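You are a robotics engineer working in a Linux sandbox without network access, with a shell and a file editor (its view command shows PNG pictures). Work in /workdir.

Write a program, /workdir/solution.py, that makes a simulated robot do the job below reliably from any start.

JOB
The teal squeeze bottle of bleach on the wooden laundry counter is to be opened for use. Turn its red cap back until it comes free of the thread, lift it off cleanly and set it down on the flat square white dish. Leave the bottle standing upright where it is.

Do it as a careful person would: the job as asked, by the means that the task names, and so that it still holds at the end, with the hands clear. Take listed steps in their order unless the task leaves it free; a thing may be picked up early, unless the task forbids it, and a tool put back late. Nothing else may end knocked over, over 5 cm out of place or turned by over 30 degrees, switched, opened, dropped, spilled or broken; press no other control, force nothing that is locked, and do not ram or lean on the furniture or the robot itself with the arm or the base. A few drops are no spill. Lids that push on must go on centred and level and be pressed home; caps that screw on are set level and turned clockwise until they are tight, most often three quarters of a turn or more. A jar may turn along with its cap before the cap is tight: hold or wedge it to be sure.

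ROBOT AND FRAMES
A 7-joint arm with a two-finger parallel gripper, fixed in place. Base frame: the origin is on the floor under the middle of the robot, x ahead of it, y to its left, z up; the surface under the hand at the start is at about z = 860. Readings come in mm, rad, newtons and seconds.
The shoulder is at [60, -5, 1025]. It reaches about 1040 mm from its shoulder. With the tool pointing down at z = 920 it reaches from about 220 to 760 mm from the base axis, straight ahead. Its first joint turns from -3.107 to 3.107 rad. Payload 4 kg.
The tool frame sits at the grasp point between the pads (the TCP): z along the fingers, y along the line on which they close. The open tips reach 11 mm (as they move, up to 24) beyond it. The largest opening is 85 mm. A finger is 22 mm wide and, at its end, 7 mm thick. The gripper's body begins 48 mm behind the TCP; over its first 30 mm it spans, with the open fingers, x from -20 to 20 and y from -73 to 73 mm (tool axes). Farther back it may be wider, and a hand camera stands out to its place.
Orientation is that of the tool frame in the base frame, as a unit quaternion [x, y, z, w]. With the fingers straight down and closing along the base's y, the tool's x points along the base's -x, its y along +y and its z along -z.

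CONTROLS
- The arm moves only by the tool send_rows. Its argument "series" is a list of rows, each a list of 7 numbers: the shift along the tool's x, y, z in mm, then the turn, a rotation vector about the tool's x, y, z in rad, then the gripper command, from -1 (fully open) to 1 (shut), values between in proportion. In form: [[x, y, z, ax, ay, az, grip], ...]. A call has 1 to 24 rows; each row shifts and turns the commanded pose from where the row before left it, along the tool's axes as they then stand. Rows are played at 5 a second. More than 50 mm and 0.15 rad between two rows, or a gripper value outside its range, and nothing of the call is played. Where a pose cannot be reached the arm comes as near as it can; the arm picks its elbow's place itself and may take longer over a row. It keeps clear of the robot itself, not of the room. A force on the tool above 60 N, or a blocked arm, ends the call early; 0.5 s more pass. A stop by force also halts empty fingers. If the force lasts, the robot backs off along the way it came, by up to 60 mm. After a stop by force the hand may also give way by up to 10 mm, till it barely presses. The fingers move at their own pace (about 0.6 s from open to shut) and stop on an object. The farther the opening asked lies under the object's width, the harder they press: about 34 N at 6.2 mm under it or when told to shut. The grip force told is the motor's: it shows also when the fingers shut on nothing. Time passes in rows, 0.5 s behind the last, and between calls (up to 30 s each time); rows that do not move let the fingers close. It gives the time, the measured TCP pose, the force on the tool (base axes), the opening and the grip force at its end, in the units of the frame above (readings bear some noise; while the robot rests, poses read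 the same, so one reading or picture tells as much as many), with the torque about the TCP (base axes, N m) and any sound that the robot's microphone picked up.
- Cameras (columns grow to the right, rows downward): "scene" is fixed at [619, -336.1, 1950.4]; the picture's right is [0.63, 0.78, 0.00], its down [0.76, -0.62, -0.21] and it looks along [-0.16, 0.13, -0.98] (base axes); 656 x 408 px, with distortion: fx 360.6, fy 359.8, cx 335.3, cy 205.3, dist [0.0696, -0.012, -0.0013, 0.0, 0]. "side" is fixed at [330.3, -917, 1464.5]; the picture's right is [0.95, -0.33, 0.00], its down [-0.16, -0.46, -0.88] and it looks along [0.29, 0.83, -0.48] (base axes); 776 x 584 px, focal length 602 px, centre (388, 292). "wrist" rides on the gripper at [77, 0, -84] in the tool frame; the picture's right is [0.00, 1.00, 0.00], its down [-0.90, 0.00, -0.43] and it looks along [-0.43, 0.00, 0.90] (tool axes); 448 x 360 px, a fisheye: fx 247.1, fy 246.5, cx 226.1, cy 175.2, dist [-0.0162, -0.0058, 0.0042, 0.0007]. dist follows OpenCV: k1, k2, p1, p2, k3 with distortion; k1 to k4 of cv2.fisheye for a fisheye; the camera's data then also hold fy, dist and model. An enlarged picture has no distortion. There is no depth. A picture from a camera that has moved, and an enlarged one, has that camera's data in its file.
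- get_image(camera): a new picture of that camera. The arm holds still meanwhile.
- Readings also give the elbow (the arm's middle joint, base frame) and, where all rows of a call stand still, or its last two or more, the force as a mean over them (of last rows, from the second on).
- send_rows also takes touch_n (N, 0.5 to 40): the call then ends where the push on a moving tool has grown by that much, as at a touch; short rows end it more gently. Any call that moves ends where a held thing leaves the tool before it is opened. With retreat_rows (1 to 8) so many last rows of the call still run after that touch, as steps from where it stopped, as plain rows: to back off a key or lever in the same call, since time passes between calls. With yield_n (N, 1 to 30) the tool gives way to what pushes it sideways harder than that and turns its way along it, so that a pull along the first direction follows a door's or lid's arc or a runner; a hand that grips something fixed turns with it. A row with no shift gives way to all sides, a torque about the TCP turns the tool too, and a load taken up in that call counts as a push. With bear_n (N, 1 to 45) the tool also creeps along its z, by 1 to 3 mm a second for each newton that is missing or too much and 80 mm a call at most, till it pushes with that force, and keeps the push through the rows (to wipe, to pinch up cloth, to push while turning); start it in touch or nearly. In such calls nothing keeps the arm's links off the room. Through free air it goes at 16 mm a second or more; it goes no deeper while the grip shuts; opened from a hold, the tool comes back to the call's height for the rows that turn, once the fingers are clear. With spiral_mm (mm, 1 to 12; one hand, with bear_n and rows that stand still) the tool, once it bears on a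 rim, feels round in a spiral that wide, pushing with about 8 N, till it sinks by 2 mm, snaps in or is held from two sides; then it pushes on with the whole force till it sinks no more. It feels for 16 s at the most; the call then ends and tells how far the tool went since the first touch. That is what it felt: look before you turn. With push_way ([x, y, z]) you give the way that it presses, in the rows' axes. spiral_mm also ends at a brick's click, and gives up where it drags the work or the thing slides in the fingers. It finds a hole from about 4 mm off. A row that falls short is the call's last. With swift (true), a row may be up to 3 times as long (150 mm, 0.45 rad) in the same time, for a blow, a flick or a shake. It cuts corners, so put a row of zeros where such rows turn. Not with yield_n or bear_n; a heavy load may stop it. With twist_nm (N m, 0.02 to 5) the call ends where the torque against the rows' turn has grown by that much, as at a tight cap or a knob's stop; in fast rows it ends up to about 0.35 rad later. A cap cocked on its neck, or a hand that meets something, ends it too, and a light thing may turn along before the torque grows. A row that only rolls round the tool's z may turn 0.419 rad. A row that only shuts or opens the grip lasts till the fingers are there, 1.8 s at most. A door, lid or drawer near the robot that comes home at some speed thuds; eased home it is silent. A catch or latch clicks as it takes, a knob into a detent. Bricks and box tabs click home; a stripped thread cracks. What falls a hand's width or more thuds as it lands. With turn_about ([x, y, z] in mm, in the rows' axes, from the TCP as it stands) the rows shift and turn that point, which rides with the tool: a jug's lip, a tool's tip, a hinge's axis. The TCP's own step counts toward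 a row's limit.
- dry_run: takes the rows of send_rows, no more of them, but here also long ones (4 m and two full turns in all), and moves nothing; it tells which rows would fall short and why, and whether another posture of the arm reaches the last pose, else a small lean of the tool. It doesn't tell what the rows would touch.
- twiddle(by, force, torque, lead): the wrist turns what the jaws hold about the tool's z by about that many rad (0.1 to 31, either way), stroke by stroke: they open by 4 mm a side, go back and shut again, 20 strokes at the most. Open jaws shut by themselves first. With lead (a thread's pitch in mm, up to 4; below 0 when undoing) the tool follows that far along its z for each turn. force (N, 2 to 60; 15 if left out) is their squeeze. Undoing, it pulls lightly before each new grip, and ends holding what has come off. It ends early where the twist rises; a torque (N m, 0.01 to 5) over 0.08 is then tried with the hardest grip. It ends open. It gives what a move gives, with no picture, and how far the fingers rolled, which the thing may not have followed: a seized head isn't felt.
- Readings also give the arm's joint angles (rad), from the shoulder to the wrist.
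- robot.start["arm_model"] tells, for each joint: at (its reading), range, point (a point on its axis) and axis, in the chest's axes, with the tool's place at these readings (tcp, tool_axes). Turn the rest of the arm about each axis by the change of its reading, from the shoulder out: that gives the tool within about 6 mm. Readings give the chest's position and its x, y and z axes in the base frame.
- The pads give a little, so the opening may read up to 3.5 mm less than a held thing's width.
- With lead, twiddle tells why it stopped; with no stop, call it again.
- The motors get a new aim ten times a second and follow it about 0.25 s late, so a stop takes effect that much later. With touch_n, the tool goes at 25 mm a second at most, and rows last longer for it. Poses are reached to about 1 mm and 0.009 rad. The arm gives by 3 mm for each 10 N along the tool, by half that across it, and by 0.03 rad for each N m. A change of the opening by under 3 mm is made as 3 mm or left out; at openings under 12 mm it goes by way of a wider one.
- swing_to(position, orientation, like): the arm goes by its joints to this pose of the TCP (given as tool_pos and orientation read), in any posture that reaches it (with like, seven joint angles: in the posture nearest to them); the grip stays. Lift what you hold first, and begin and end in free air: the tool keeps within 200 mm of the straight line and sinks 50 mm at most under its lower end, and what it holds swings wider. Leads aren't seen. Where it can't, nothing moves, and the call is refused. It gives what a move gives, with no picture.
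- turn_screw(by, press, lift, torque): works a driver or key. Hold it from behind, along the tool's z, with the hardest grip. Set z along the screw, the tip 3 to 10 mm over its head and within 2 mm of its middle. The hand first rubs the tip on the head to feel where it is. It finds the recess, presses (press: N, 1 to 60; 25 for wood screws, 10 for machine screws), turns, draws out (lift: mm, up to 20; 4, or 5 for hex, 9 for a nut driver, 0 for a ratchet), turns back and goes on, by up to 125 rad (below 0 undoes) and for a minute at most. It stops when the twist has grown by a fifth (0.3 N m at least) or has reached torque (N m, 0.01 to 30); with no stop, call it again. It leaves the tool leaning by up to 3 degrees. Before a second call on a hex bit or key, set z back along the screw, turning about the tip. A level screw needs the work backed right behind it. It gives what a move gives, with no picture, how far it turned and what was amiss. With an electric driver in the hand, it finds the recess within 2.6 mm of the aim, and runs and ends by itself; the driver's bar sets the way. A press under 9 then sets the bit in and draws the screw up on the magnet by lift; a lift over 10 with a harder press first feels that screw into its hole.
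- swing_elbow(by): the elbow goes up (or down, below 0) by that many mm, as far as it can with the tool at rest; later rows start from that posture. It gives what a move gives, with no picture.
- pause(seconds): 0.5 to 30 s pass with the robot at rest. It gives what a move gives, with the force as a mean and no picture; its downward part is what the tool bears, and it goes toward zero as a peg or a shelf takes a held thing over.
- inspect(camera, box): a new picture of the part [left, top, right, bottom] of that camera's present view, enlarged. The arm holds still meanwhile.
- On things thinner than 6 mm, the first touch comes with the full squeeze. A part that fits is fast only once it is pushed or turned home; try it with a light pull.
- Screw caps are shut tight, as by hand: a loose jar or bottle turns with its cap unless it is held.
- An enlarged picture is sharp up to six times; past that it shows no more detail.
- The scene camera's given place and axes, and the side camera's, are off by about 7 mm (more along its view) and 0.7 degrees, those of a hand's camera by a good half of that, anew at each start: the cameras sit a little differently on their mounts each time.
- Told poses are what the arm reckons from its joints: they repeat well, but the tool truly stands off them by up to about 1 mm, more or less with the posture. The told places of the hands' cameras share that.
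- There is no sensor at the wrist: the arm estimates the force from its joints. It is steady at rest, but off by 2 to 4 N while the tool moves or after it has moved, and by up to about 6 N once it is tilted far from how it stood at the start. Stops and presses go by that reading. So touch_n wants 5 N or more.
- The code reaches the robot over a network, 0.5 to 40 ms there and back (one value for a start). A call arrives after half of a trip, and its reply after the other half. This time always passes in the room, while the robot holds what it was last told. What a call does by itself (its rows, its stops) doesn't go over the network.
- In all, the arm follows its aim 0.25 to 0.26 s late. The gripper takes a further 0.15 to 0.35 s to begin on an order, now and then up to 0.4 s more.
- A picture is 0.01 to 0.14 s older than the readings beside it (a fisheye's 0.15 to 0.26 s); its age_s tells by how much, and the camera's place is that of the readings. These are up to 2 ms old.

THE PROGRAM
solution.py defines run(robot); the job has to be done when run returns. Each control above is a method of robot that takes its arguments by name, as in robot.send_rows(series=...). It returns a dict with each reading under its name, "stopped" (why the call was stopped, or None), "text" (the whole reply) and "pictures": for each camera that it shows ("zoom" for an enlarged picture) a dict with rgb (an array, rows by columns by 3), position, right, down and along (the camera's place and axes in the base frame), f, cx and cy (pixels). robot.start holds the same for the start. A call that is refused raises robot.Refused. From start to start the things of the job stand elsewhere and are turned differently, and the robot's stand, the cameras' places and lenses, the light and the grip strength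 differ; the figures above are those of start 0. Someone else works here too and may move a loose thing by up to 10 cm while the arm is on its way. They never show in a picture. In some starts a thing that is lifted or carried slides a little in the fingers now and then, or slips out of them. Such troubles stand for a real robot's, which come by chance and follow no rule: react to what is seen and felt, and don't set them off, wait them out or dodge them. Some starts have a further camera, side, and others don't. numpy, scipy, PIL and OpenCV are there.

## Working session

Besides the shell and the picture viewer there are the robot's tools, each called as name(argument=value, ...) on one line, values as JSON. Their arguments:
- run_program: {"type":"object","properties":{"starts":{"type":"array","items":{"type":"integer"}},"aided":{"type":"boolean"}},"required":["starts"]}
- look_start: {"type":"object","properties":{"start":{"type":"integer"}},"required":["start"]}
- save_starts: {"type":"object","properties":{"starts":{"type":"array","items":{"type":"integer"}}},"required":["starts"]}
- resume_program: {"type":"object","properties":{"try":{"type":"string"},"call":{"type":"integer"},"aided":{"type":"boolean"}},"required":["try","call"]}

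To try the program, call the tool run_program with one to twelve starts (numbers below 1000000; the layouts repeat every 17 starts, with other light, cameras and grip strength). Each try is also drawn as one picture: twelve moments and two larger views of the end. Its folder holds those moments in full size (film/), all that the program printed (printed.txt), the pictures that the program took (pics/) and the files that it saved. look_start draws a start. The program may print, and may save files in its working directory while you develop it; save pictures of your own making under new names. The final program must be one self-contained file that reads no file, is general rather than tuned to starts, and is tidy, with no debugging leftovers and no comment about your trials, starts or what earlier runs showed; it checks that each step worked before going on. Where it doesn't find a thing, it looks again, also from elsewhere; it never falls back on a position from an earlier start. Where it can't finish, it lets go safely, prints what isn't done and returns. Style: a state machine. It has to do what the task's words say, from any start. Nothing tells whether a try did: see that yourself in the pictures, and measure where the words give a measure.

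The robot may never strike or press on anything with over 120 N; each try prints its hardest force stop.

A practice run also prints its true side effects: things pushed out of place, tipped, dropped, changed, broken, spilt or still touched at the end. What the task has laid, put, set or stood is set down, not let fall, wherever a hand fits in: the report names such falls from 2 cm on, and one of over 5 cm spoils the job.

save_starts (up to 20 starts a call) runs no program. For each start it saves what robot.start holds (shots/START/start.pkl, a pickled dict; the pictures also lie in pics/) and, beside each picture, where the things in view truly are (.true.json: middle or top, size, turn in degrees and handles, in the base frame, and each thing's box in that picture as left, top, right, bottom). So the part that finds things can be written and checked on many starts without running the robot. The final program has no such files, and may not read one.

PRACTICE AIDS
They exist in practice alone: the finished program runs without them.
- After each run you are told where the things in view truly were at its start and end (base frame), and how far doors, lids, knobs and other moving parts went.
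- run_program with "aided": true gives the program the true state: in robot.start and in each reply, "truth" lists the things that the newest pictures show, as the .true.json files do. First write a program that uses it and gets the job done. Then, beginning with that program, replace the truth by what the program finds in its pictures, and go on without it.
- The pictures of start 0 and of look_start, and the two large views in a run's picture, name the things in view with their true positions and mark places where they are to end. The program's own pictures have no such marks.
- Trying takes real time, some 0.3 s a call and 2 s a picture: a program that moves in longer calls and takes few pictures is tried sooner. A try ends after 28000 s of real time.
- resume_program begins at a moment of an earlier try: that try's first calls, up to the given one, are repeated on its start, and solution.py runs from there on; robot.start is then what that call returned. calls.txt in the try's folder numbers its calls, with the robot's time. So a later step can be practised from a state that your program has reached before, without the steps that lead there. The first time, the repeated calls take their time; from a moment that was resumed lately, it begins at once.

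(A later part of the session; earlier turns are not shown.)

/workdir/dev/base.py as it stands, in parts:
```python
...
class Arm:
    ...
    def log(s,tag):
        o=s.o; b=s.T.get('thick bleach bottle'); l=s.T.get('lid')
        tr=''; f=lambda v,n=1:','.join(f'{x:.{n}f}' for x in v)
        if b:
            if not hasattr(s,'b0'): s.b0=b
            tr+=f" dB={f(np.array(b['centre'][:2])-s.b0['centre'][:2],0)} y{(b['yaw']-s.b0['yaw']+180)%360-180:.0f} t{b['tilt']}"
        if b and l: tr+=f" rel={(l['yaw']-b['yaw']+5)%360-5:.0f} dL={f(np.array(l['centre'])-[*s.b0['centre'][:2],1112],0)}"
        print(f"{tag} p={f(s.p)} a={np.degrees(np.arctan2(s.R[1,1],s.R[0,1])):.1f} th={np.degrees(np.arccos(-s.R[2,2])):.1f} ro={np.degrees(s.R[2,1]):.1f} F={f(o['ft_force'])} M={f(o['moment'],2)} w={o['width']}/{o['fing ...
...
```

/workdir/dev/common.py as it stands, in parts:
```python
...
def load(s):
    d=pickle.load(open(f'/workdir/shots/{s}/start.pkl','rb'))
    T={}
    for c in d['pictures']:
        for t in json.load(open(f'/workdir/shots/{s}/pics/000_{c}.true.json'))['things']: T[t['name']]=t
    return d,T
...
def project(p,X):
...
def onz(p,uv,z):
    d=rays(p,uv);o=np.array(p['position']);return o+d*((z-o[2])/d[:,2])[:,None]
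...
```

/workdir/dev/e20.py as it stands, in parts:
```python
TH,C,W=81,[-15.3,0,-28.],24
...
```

View /tmp/m.png

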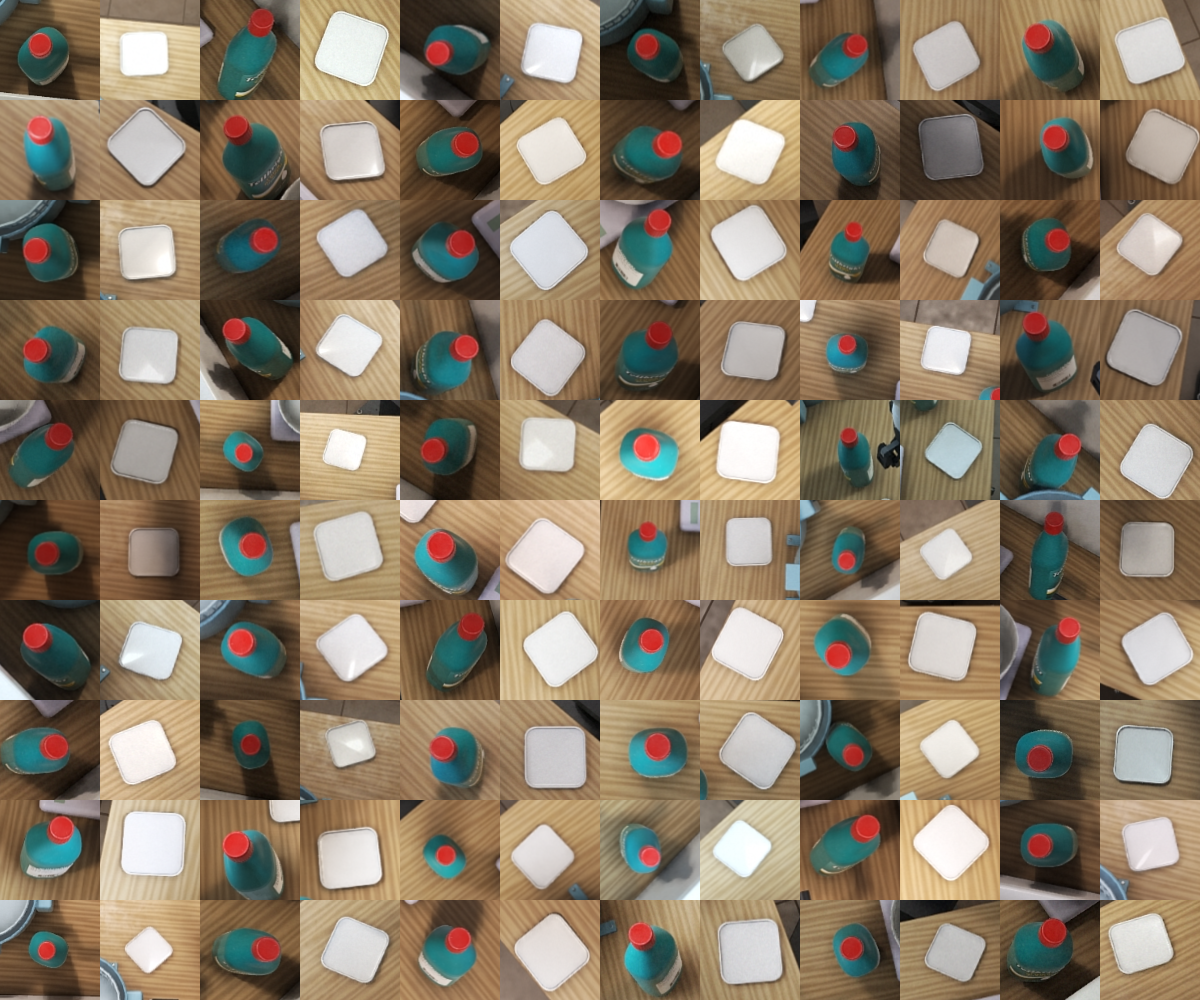

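```bash
cd /workdir; mkdir -p src; cat > dev/v1.py <<'EOF'
import sys; sys.path.insert(0,'/workdir/dev')
from common import *
import time
def redness(rgb):
    r,g,b=cv2.split(cv2.GaussianBlur(rgb.astype(np.float32),(0,0),0.8))
    return np.minimum(r-np.maximum(g,b),r-2*g+b)/(r+15)
def tealness(rgb):
    r,g,b=cv2.split(cv2.GaussianBlur(rgb.astype(np.float32),(0,0),0.8))
    return (np.minimum(g,b)-r)/(np.maximum(g,b)+10)
def dish(p,centre,half,cell=3.):
    ax=np.arange(-half,half+1,cell); X,Y=np.meshgrid(centre[0]+ax,centre[1]+ax)
    uv=project(p,np.c_[X.ravel(),Y.ravel(),np.full(X.size,867.)]).astype(np.float32).reshape(*X.shape,2)
    top=cv2.remap(cv2.GaussianBlur(p['rgb'],(0,0),0.7),uv,None,cv2.INTER_LINEAR,borderMode=cv2.BORDER_REPLICATE).astype(np.float32)
    pale=np.log((top[...,2]+8)/(top[...,0]+8))
    k=np.arange(-30,31)*cell; kx,ky=np.meshgrid(k,k); best=np.full(X.shape,-9,np.float32)
    for a in np.radians(np.arange(0,90,6)):
        sides=[]
        for q in a+np.arange(4)*np.pi/2:
            u,v=kx*np.cos(q)+ky*np.sin(q),-kx*np.sin(q)+ky*np.cos(q)
            for lo in (-45,0):
                band=(v>=lo)&(v<lo+45); i=band&(u>46)&(u<55); o=band&(u>=55)&(u<64)
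                sides.append(cv2.filter2D(pale,-1,(i/i.sum()-o/o.sum()).astype(np.float32)))
        s=np.sort(np.array(sides),0)
        best=np.maximum(best,s[:4].mean(0))
    i=np.unravel_index(best.argmax(),best.shape); xy=np.array([X[i],Y[i]])
    b2=np.where(np.hypot(X-xy[0],Y-xy[1])>60,best,-9)
    return xy,best[i],b2.max()
if __name__=='__main__':
  E=[]
  for s in range(77):
    d,T=load(s); p=d['pictures']['scene']; b=np.array(T['thick bleach bottle']['centre']); di=np.array(T['tablet dish']['centre'])
    red=redness(p['rgb']); teal=tealness(p['rgb'])>0.4
    n,lab,st,cen=cv2.connectedComponentsWithStats((red>0.35).astype(np.uint8)); c=[]
    for i in range(1,n):
        if st[i,4]<15: continue
        m=(lab==i).astype(np.uint8); k=int(np.sqrt(st[i,4]))|1; ring=cv2.dilate(m,np.ones((k,k)))>m
        X=onz(p,cen[i],1112)[0]; size=np.sqrt(st[i,4])/p['f']*(X-p['position'])@p['along']
        c.append((round(float(np.hypot(*(X-b)[:2]))),round(float(size)),round(float(teal[ring].mean()),2),round(float(np.median(red[m>0])),2)))
    t=time.time(); xy,s1,s2=dish(p,(200,0),800); t=time.time()-t
    E.append([np.hypot(*(xy-di[:2])),s1,s2,s2/s1,*min(c)])
    if len(c)>1 or s2/s1>0.4: print(s,c,np.round(E[-1][:3],2))
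  E=np.array(E); print(np.round([E.min(0),np.median(E,0),E.max(0)],2),t)
EOF
python3 dev/v1.py
```

```text
0 [(4, 32, 0.32, 0.64)] [5.1  0.21 0.13]
2 [(9, 35, 0.23, 0.63)] [10.    0.23  0.15]
3 [(11, 34, 0.29, 0.63)] [15.62  0.33  0.14]
4 [(13, 34, 0.3, 0.66)] [18.25  0.3   0.16]
5 [(12, 34, 0.34, 0.62)] [16.12  0.22  0.13]
6 [(5, 32, 0.35, 0.53)] [7.07 0.35 0.16]
8 [(10, 32, 0.23, 0.65)] [14.87  0.29  0.12]
9 [(3, 36, 0.21, 0.68)] [3.61 0.34 0.25]
11 [(4, 33, 0.43, 0.69)] [10.    0.34  0.17]
12 [(5, 33, 0.3, 0.65)] [3.16 0.23 0.17]
13 [(13, 36, 0.3, 0.63)] [16.28  0.39  0.21]
14 [(11, 34, 0.31, 0.66)] [11.4   0.36  0.18]
15 [(12, 35, 0.31, 0.66)] [9.43 0.35 0.15]
17 [(11, 31, 0.26, 0.66)] [17.8   0.17  0.14]
18 [(4, 36, 0.22, 0.64)] [5.83 0.37 0.17]
19 [(2, 33, 0.35, 0.67)] [8.06 0.3  0.19]
20 [(7, 33, 0.34, 0.65)] [7.07 0.24 0.14]
24 [(1, 35, 0.16, 0.63)] [3.16 0.3  0.23]
26 [(6, 36, 0.32, 0.66)] [5.   0.27 0.11]
29 [(7, 33, 0.43, 0.68)] [6.32 0.24 0.12]
31 [(1, 34, 0.4, 0.69)] [1.   0.28 0.13]
32 [(15, 36, 0.27, 0.63)] [13.15  0.34  0.21]
33 [(6, 35, 0.3, 0.66)] [6.4  0.3  0.18]
34 [(9, 33, 0.34, 0.68)] [13.45  0.31  0.17]
35 [(6, 32, 0.38, 0.68)] [11.4   0.34  0.16]
36 [(13, 35, 0.23, 0.64)] [9.43 0.27 0.13]
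38 [(1, 34, 0.32, 0.68)] [6.71 0.36 0.16]
39 [(5, 32, 0.41, 0.66)] [8.94 0.21 0.11]
40 [(12, 34, 0.33, 0.64)] [11.7   0.34  0.17]
42 [(14, 32, 0.36, 0.66)] [14.87  0.2   0.12]
43 [(10, 34, 0.23, 0.67)] [12.04  0.27  0.14]
47 [(7, 32, 0.25, 0.66)] [9.85 0.3  0.13]
50 [(15, 33, 0.39, 0.64)] [21.4   0.33  0.16]
51 [(7, 31, 0.35, 0.64)] [14.87  0.2   0.12]
52 [(2, 36, 0.18, 0.64)] [6.32 0.35 0.16]
53 [(1, 35, 0.26, 0.64)] [1.41 0.27 0.16]
55 [(19, 36, 0.2, 0.65)] [21.63  0.34  0.14]
59 [(12, 33, 0.31, 0.68)] [15.65  0.28  0.12]
60 [(9, 31, 0.3, 0.66)] [16.28  0.18  0.1 ]
65 [(13, 34, 0.4, 0.64)] [12.53  0.22  0.19]
68 [(12, 31, 0.38, 0.59)] [18.6   0.16  0.09]
70 [(9, 33, 0.4, 0.69)] [4.0037e+02 3.5000e-01 2.5000e-01]
71 [(3, 31, 0.47, 0.67)] [3.61 0.28 0.11]
73 [(1, 34, 0.34, 0.65)] [5.1  0.28 0.14]
74 [(3, 32, 0.32, 0.61)] [1.41 0.34 0.16]
[[1.0000e+00 1.6000e-01 7.0000e-02 2.1000e-01 1.0000e+00 3.0000e+01
  1.6000e-01 5.3000e-01]
 [1.1400e+01 3.1000e-01 1.3000e-01 4.3000e-01 8.0000e+00 3.3000e+01
  3.2000e-01 6.5000e-01]
 [4.0037e+02 4.1000e-01 2.5000e-01 8.7000e-01 2.0000e+01 3.7000e+01
  5.6000e-01 7.0000e-01]] 1.3051338195800781
```

```bash
cd /workdir; python3 - <<'EOF'
import sys; sys.path.insert(0,'dev')
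from common import *
rows=[]
for s in (70,65,17):
    d,T=load(s); p=d['pictures']['scene']; t=cv2.GaussianBlur(p['rgb'],(0,0),.7).astype(np.float32)
    pale=np.log((t[...,2]+8)/(t[...,0]+8)); g=np.clip((pale+1)*170,0,255).astype(np.uint8)
    rows.append(np.hstack([p['rgb'],np.dstack([g]*3)]))
Image.fromarray(np.vstack(rows)).resize((1100,1026)).save('/tmp/m.png')
V=[]
for s in range(77):
    d,T=load(s); p=d['pictures']['scene']; di=np.array(T['tablet dish']['centre']); a=np.radians(T['tablet dish']['yaw']); t=p['rgb'].astype(float)
    def samp(r):
        an=np.linspace(0,6.28,60); uv=project(p,di+np.c_[r*np.cos(an),r*np.sin(an),0*an]).round().astype(int); uv=np.clip(uv,0,[655,407]); c=np.median(t[uv[:,1],uv[:,0]],0)
        return np.log((c[2]+8)/(c[0]+8)),np.log((c[1]+8)**2/(c[0]+8)/(c[2]+8)),np.log(c[2]+8)
    i,o=np.array(samp(20)),np.array(samp(85)); V.append([*i,*o,*(i-o)])
V=np.array(V); print(np.round([V.min(0),np.median(V,0),V.max(0)],2))
EOF
```

```text
[[-0.2  -0.06  4.69 -0.68  0.02  3.81  0.22 -0.19  0.42]
 [-0.02 -0.    5.42 -0.49  0.11  4.72  0.47 -0.12  0.7 ]
 [ 0.13  0.08  5.57 -0.21  0.21  5.15  0.59 -0.03  0.95]]
```

View /tmp/m.png

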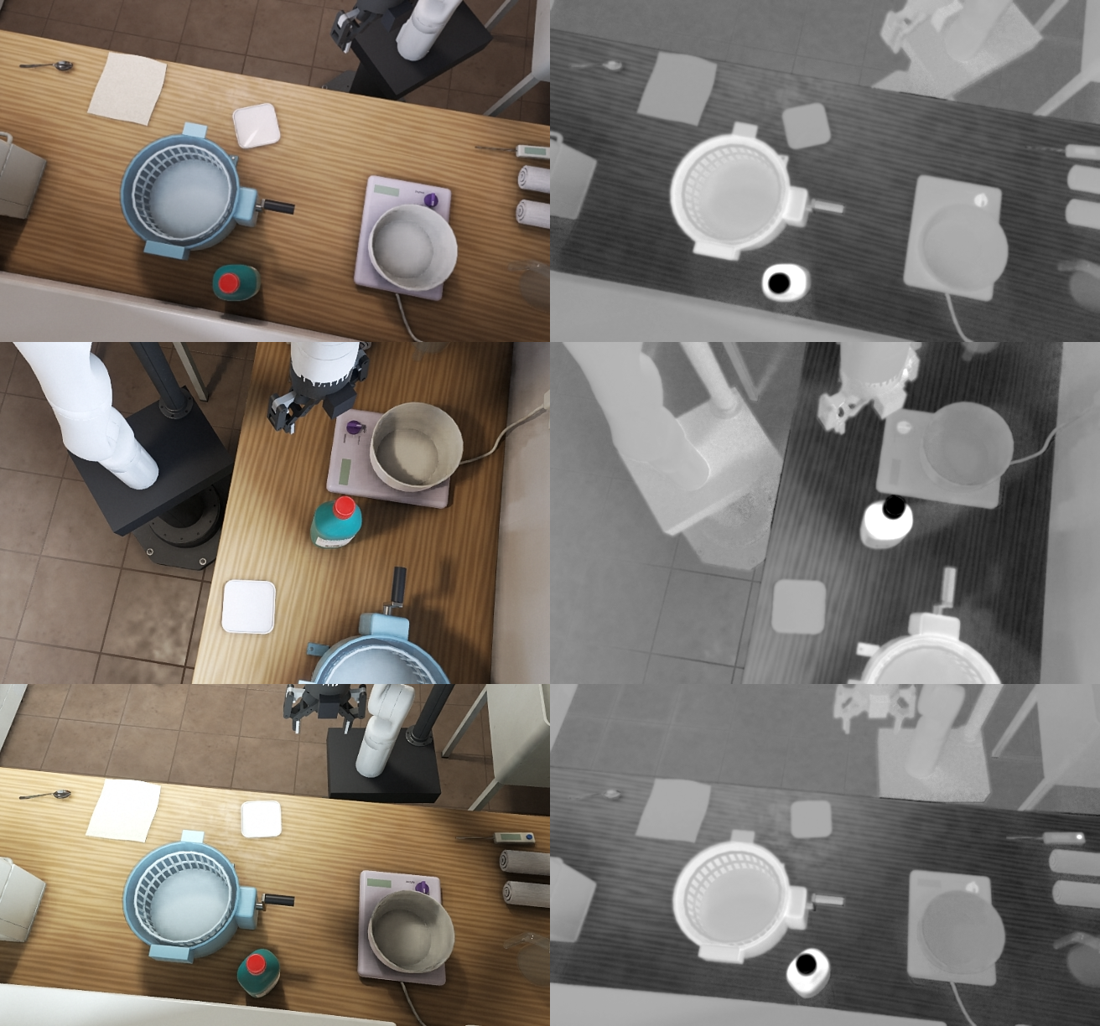

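```bash
cd /workdir; python3 - <<'EOF'
import re
s=open('dev/v1.py').read()
a=s.index("    pale=np.log"); b=s.index("    i=np.unravel_index")
s=s[:a]+'''    blue=np.log(top[...,2]+8); pale=blue-np.log(top[...,0]+8)
    white=0.5*blue-np.abs(pale-0.1)
    k=np.arange(-30,31)*cell; kx,ky=np.meshgrid(k,k); best=np.full(X.shape,-9,np.float32)
    for a in np.radians(np.arange(0,90,6)):
        sides=[]
        for q in a+np.arange(4)*np.pi/2:
            u,v=kx*np.cos(q)+ky*np.sin(q),-kx*np.sin(q)+ky*np.cos(q)
            for lo in (-45,0):
                band=(v>=lo)&(v<lo+45); i=band&(u>42)&(u<53); o=band&(u>=57)&(u<66)
                sides.append(cv2.filter2D(white,-1,(i/i.sum()-o/o.sum()).astype(np.float32)))
        s=np.sort(np.array(sides),0)
        best=np.maximum(best,s[:4].mean(0))
    disc=(np.hypot(kx,ky)<46).astype(np.float32); disc/=disc.sum()
    m=cv2.filter2D(pale,-1,disc); sd=np.sqrt(np.maximum(cv2.filter2D(pale*pale,-1,disc)-m*m,0))
    best-=2*sd+2*np.maximum(np.abs(m)-0.25,0)
'''+s[b:]
s=s.replace("s2/s1>0.4","s2/s1>0.42 or s1<.4")
open('dev/v1.py','w').write(s)
EOF
python3 dev/v1.py
```

```text
5 [(12, 34, 0.34, 0.62)] [13.6   0.49  0.34]
17 [(11, 31, 0.26, 0.66)] [15.56  0.37  0.09]
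56 [(10, 31, 0.47, 0.68)] [10.63  0.57  0.24]
60 [(9, 31, 0.3, 0.66)] [18.6   0.4   0.08]
68 [(12, 31, 0.38, 0.59)] [17.    0.34  0.06]
[[ 1.    0.34  0.04  0.05  1.   30.    0.16  0.53]
 [11.4   0.67  0.09  0.15  8.   33.    0.32  0.65]
 [25.5   0.88  0.34  0.7  20.   37.    0.56  0.7 ]] 1.2425181865692139
```

```bash
cd /workdir; sed -i 's/return xy,best\[i\],b2.max()/dish.second=(X.ravel()[b2.argmax()],Y.ravel()[b2.argmax()]); return xy,best[i],b2.max()/' dev/v1.py; python3 - <<'EOF'
import sys; sys.path.insert(0,'dev')
from v1 import *
rows=[]
for s in (5,56):
    d,T=load(s); p=d['pictures']['scene']; xy,_,_=dish(p,(200,0),800); im=p['rgb'].copy()
    for q,c in ((xy,(0,255,0)),(dish.second,(255,0,255))): cv2.circle(im,tuple(int(v) for v in project(p,[*q,867])[0]),5,c,-1)
    rows.append(im)
Image.fromarray(np.hstack(rows)).save('/tmp/m.png')
EOF
```

```text
(no output)
```

View /tmp/m.png

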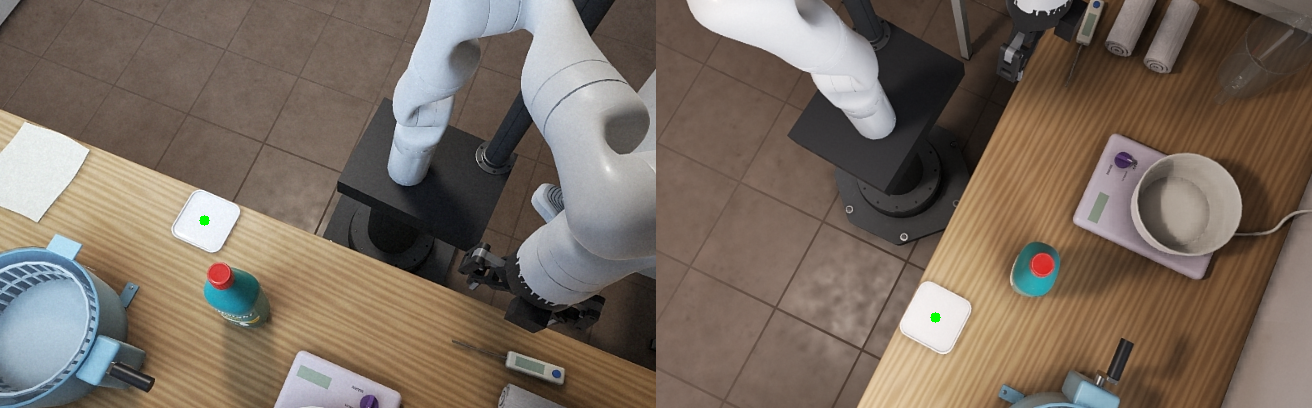

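```bash
cd /workdir; cat runs/012_start0/pics/003_wrist.json; python3 - <<'EOF'
import sys; sys.path.insert(0,'dev')
from common import *
import glob
def pic(f):
    p=json.load(open(f[:-4]+'.json')); p['rgb']=np.array(Image.open(f).convert('RGB')); return p
n=np.array([np.cos(np.radians(-5)),np.sin(np.radians(-5)),0]); t=np.array([-n[1],n[0],0]); b=np.array([744,-331,0.])
D,Z=np.meshgrid(np.arange(30,150,.4),np.arange(1220,1100,-.4)); out=[]
for k in ('003','005','044'):
    p=pic(f'runs/012_start0/pics/{k}_wrist.png'); acc=0
    for s in np.arange(-30,31,5):
        X=b+D.reshape(-1,1)*n+s*t+Z.reshape(-1,1)*[0,0,1]
        uv=project(p,X).astype(np.float32).reshape(*D.shape,2); acc=acc+cv2.remap(p['rgb'].mean(2).astype(np.float32),uv,None,cv2.INTER_LINEAR)/13
    g=np.hypot(*np.gradient(acc)); out.append(np.clip(g/g.max()*500,0,255))
im=cv2.resize(np.dstack(out).astype(np.uint8),(600,600))
for k in range(0,600,50): im[k,::4]=255; im[::4,k]=255
w=cv2.resize(np.array(Image.open(sorted(glob.glob('runs/024_start0/pics/*wrist.png'))[-1]).convert('RGB')),(747,600))
Image.fromarray(np.hstack([im,w])).save('/tmp/m.png')
EOF
```

```text
{"position": [631.6, -224.2, 1308.3], "right": [-0.6792, -0.734, 0.0031], "down": [-0.321, 0.2932, -0.9005], "along": [0.66, -0.6126, -0.4347], "f": 247.1, "cx": 226.1, "cy": 175.2, "fy": 246.5, "dist": [-0.0162, -0.0058, 0.0042, 0.0007], "model": "fisheye", "age_s": 0.243}
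```

View /tmp/m.png

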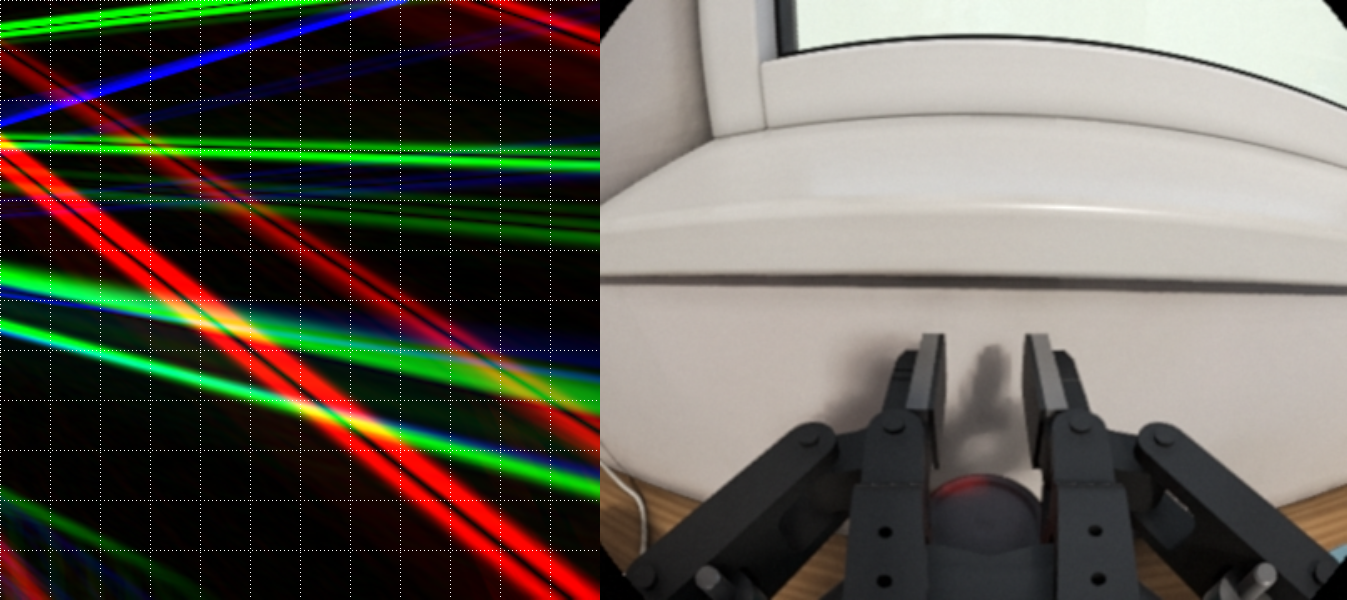

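```bash
cd /workdir; python3 - <<'EOF'
import sys; sys.path.insert(0,'dev')
from v1 import *
from scipy.optimize import least_squares
zs=np.arange(870,1130,1.); us=np.arange(-90,90,.5); D=[]; tiles=[]
for s in range(77):
    d,T=load(s); p=d['pictures']['side']; B=T['thick bleach bottle']; b=np.array(B['centre'])
    v=b-p['position']; el=np.degrees(np.arctan2(-v[2],np.hypot(*v[:2]))); a=np.arctan2(v[1],v[0]); t=np.array([np.sin(a),-np.cos(a),0])
    U,Z=np.meshgrid(us,np.arange(850,1170,1.))
    X=np.c_[b[0]+U.ravel()*t[0],b[1]+U.ravel()*t[1],Z.ravel()]
    uv=project(p,X).astype(np.float32).reshape(*U.shape,2); im=cv2.remap(p['rgb'],uv,None,cv2.INTER_LINEAR)
    r=redness(im)>.35
    if r.sum()<500: continue
    dz=Z[r].mean()-1112; te=tealness(im)>.35
    w=[(lambda k:(us[k].max()-us[k].min())/2 if k.sum()>10 else np.nan)(te[int(round(z+dz-850))]) for z in zs]
    D.append((a-np.pi/2-np.radians(B['yaw']),el,w))
    if len(tiles)<14: tiles.append(cv2.resize(im[::-1,40:-40],(140,320)))
ph=np.array([d[0] for d in D]); el=np.array([d[1] for d in D]); W=np.array([d[2] for d in D]); print(el.min(),np.median(el),el.max())
for i in range(0,230,10):
    k=~np.isnan(W[:,i])&(el<32)
    f=lambda x:(np.abs(x[0]*np.cos(ph[k]))**x[2]+np.abs(x[1]*np.sin(ph[k]))**x[2])**(1/x[2])-W[k,i]
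    r=least_squares(f,[40,35,1.8],loss='cauchy',bounds=([1,1,1],[60,60,2.5])); print(zs[i],r.x.round(2),np.median(abs(r.fun)).round(2))
Image.fromarray(np.vstack([np.hstack(tiles[:7]),np.hstack(tiles[7:])])).save('/tmp/m.png')
EOF
```

```text
13.676361810909128 22.32072248467053 35.555541638043564
870.0 [39.86 22.73  1.46] 2.86
880.0 [34.98 21.94  1.05] 5.3
890.0 [ 1.52 20.34  2.5 ] 1.71
900.0 [42.   19.22  2.5 ] 7.95
910.0 [ 1.   20.93  2.5 ] 1.52
920.0 [ 2.99 21.07  2.5 ] 3.79
930.0 [30.89 26.1   2.5 ] 5.94
940.0 [41.25 28.91  2.07] 5.49
950.0 [42.14 28.17  1.65] 8.04
960.0 [43.07 28.2   2.5 ] 6.24
970.0 [42.62 29.01  2.5 ] 5.31
980.0 [39.73 29.92  2.5 ] 3.2
990.0 [40.56 32.15  1.72] 2.15
1000.0 [41.1  32.46  1.69] 1.35
1010.0 [41.53 32.77  1.69] 1.1
1020.0 [41.33 32.38  1.64] 0.64
1030.0 [39.87 31.22  1.65] 0.75
1040.0 [35.77 28.28  1.65] 0.9
1050.0 [31.03 24.66  1.66] 0.72
1060.0 [26.39 22.06  1.73] 0.62
1070.0 [21.56 20.06  1.89] 0.59
1080.0 [16.79 16.87  2.08] 0.47
1090.0 [13.41 13.73  2.19] 0.47
```

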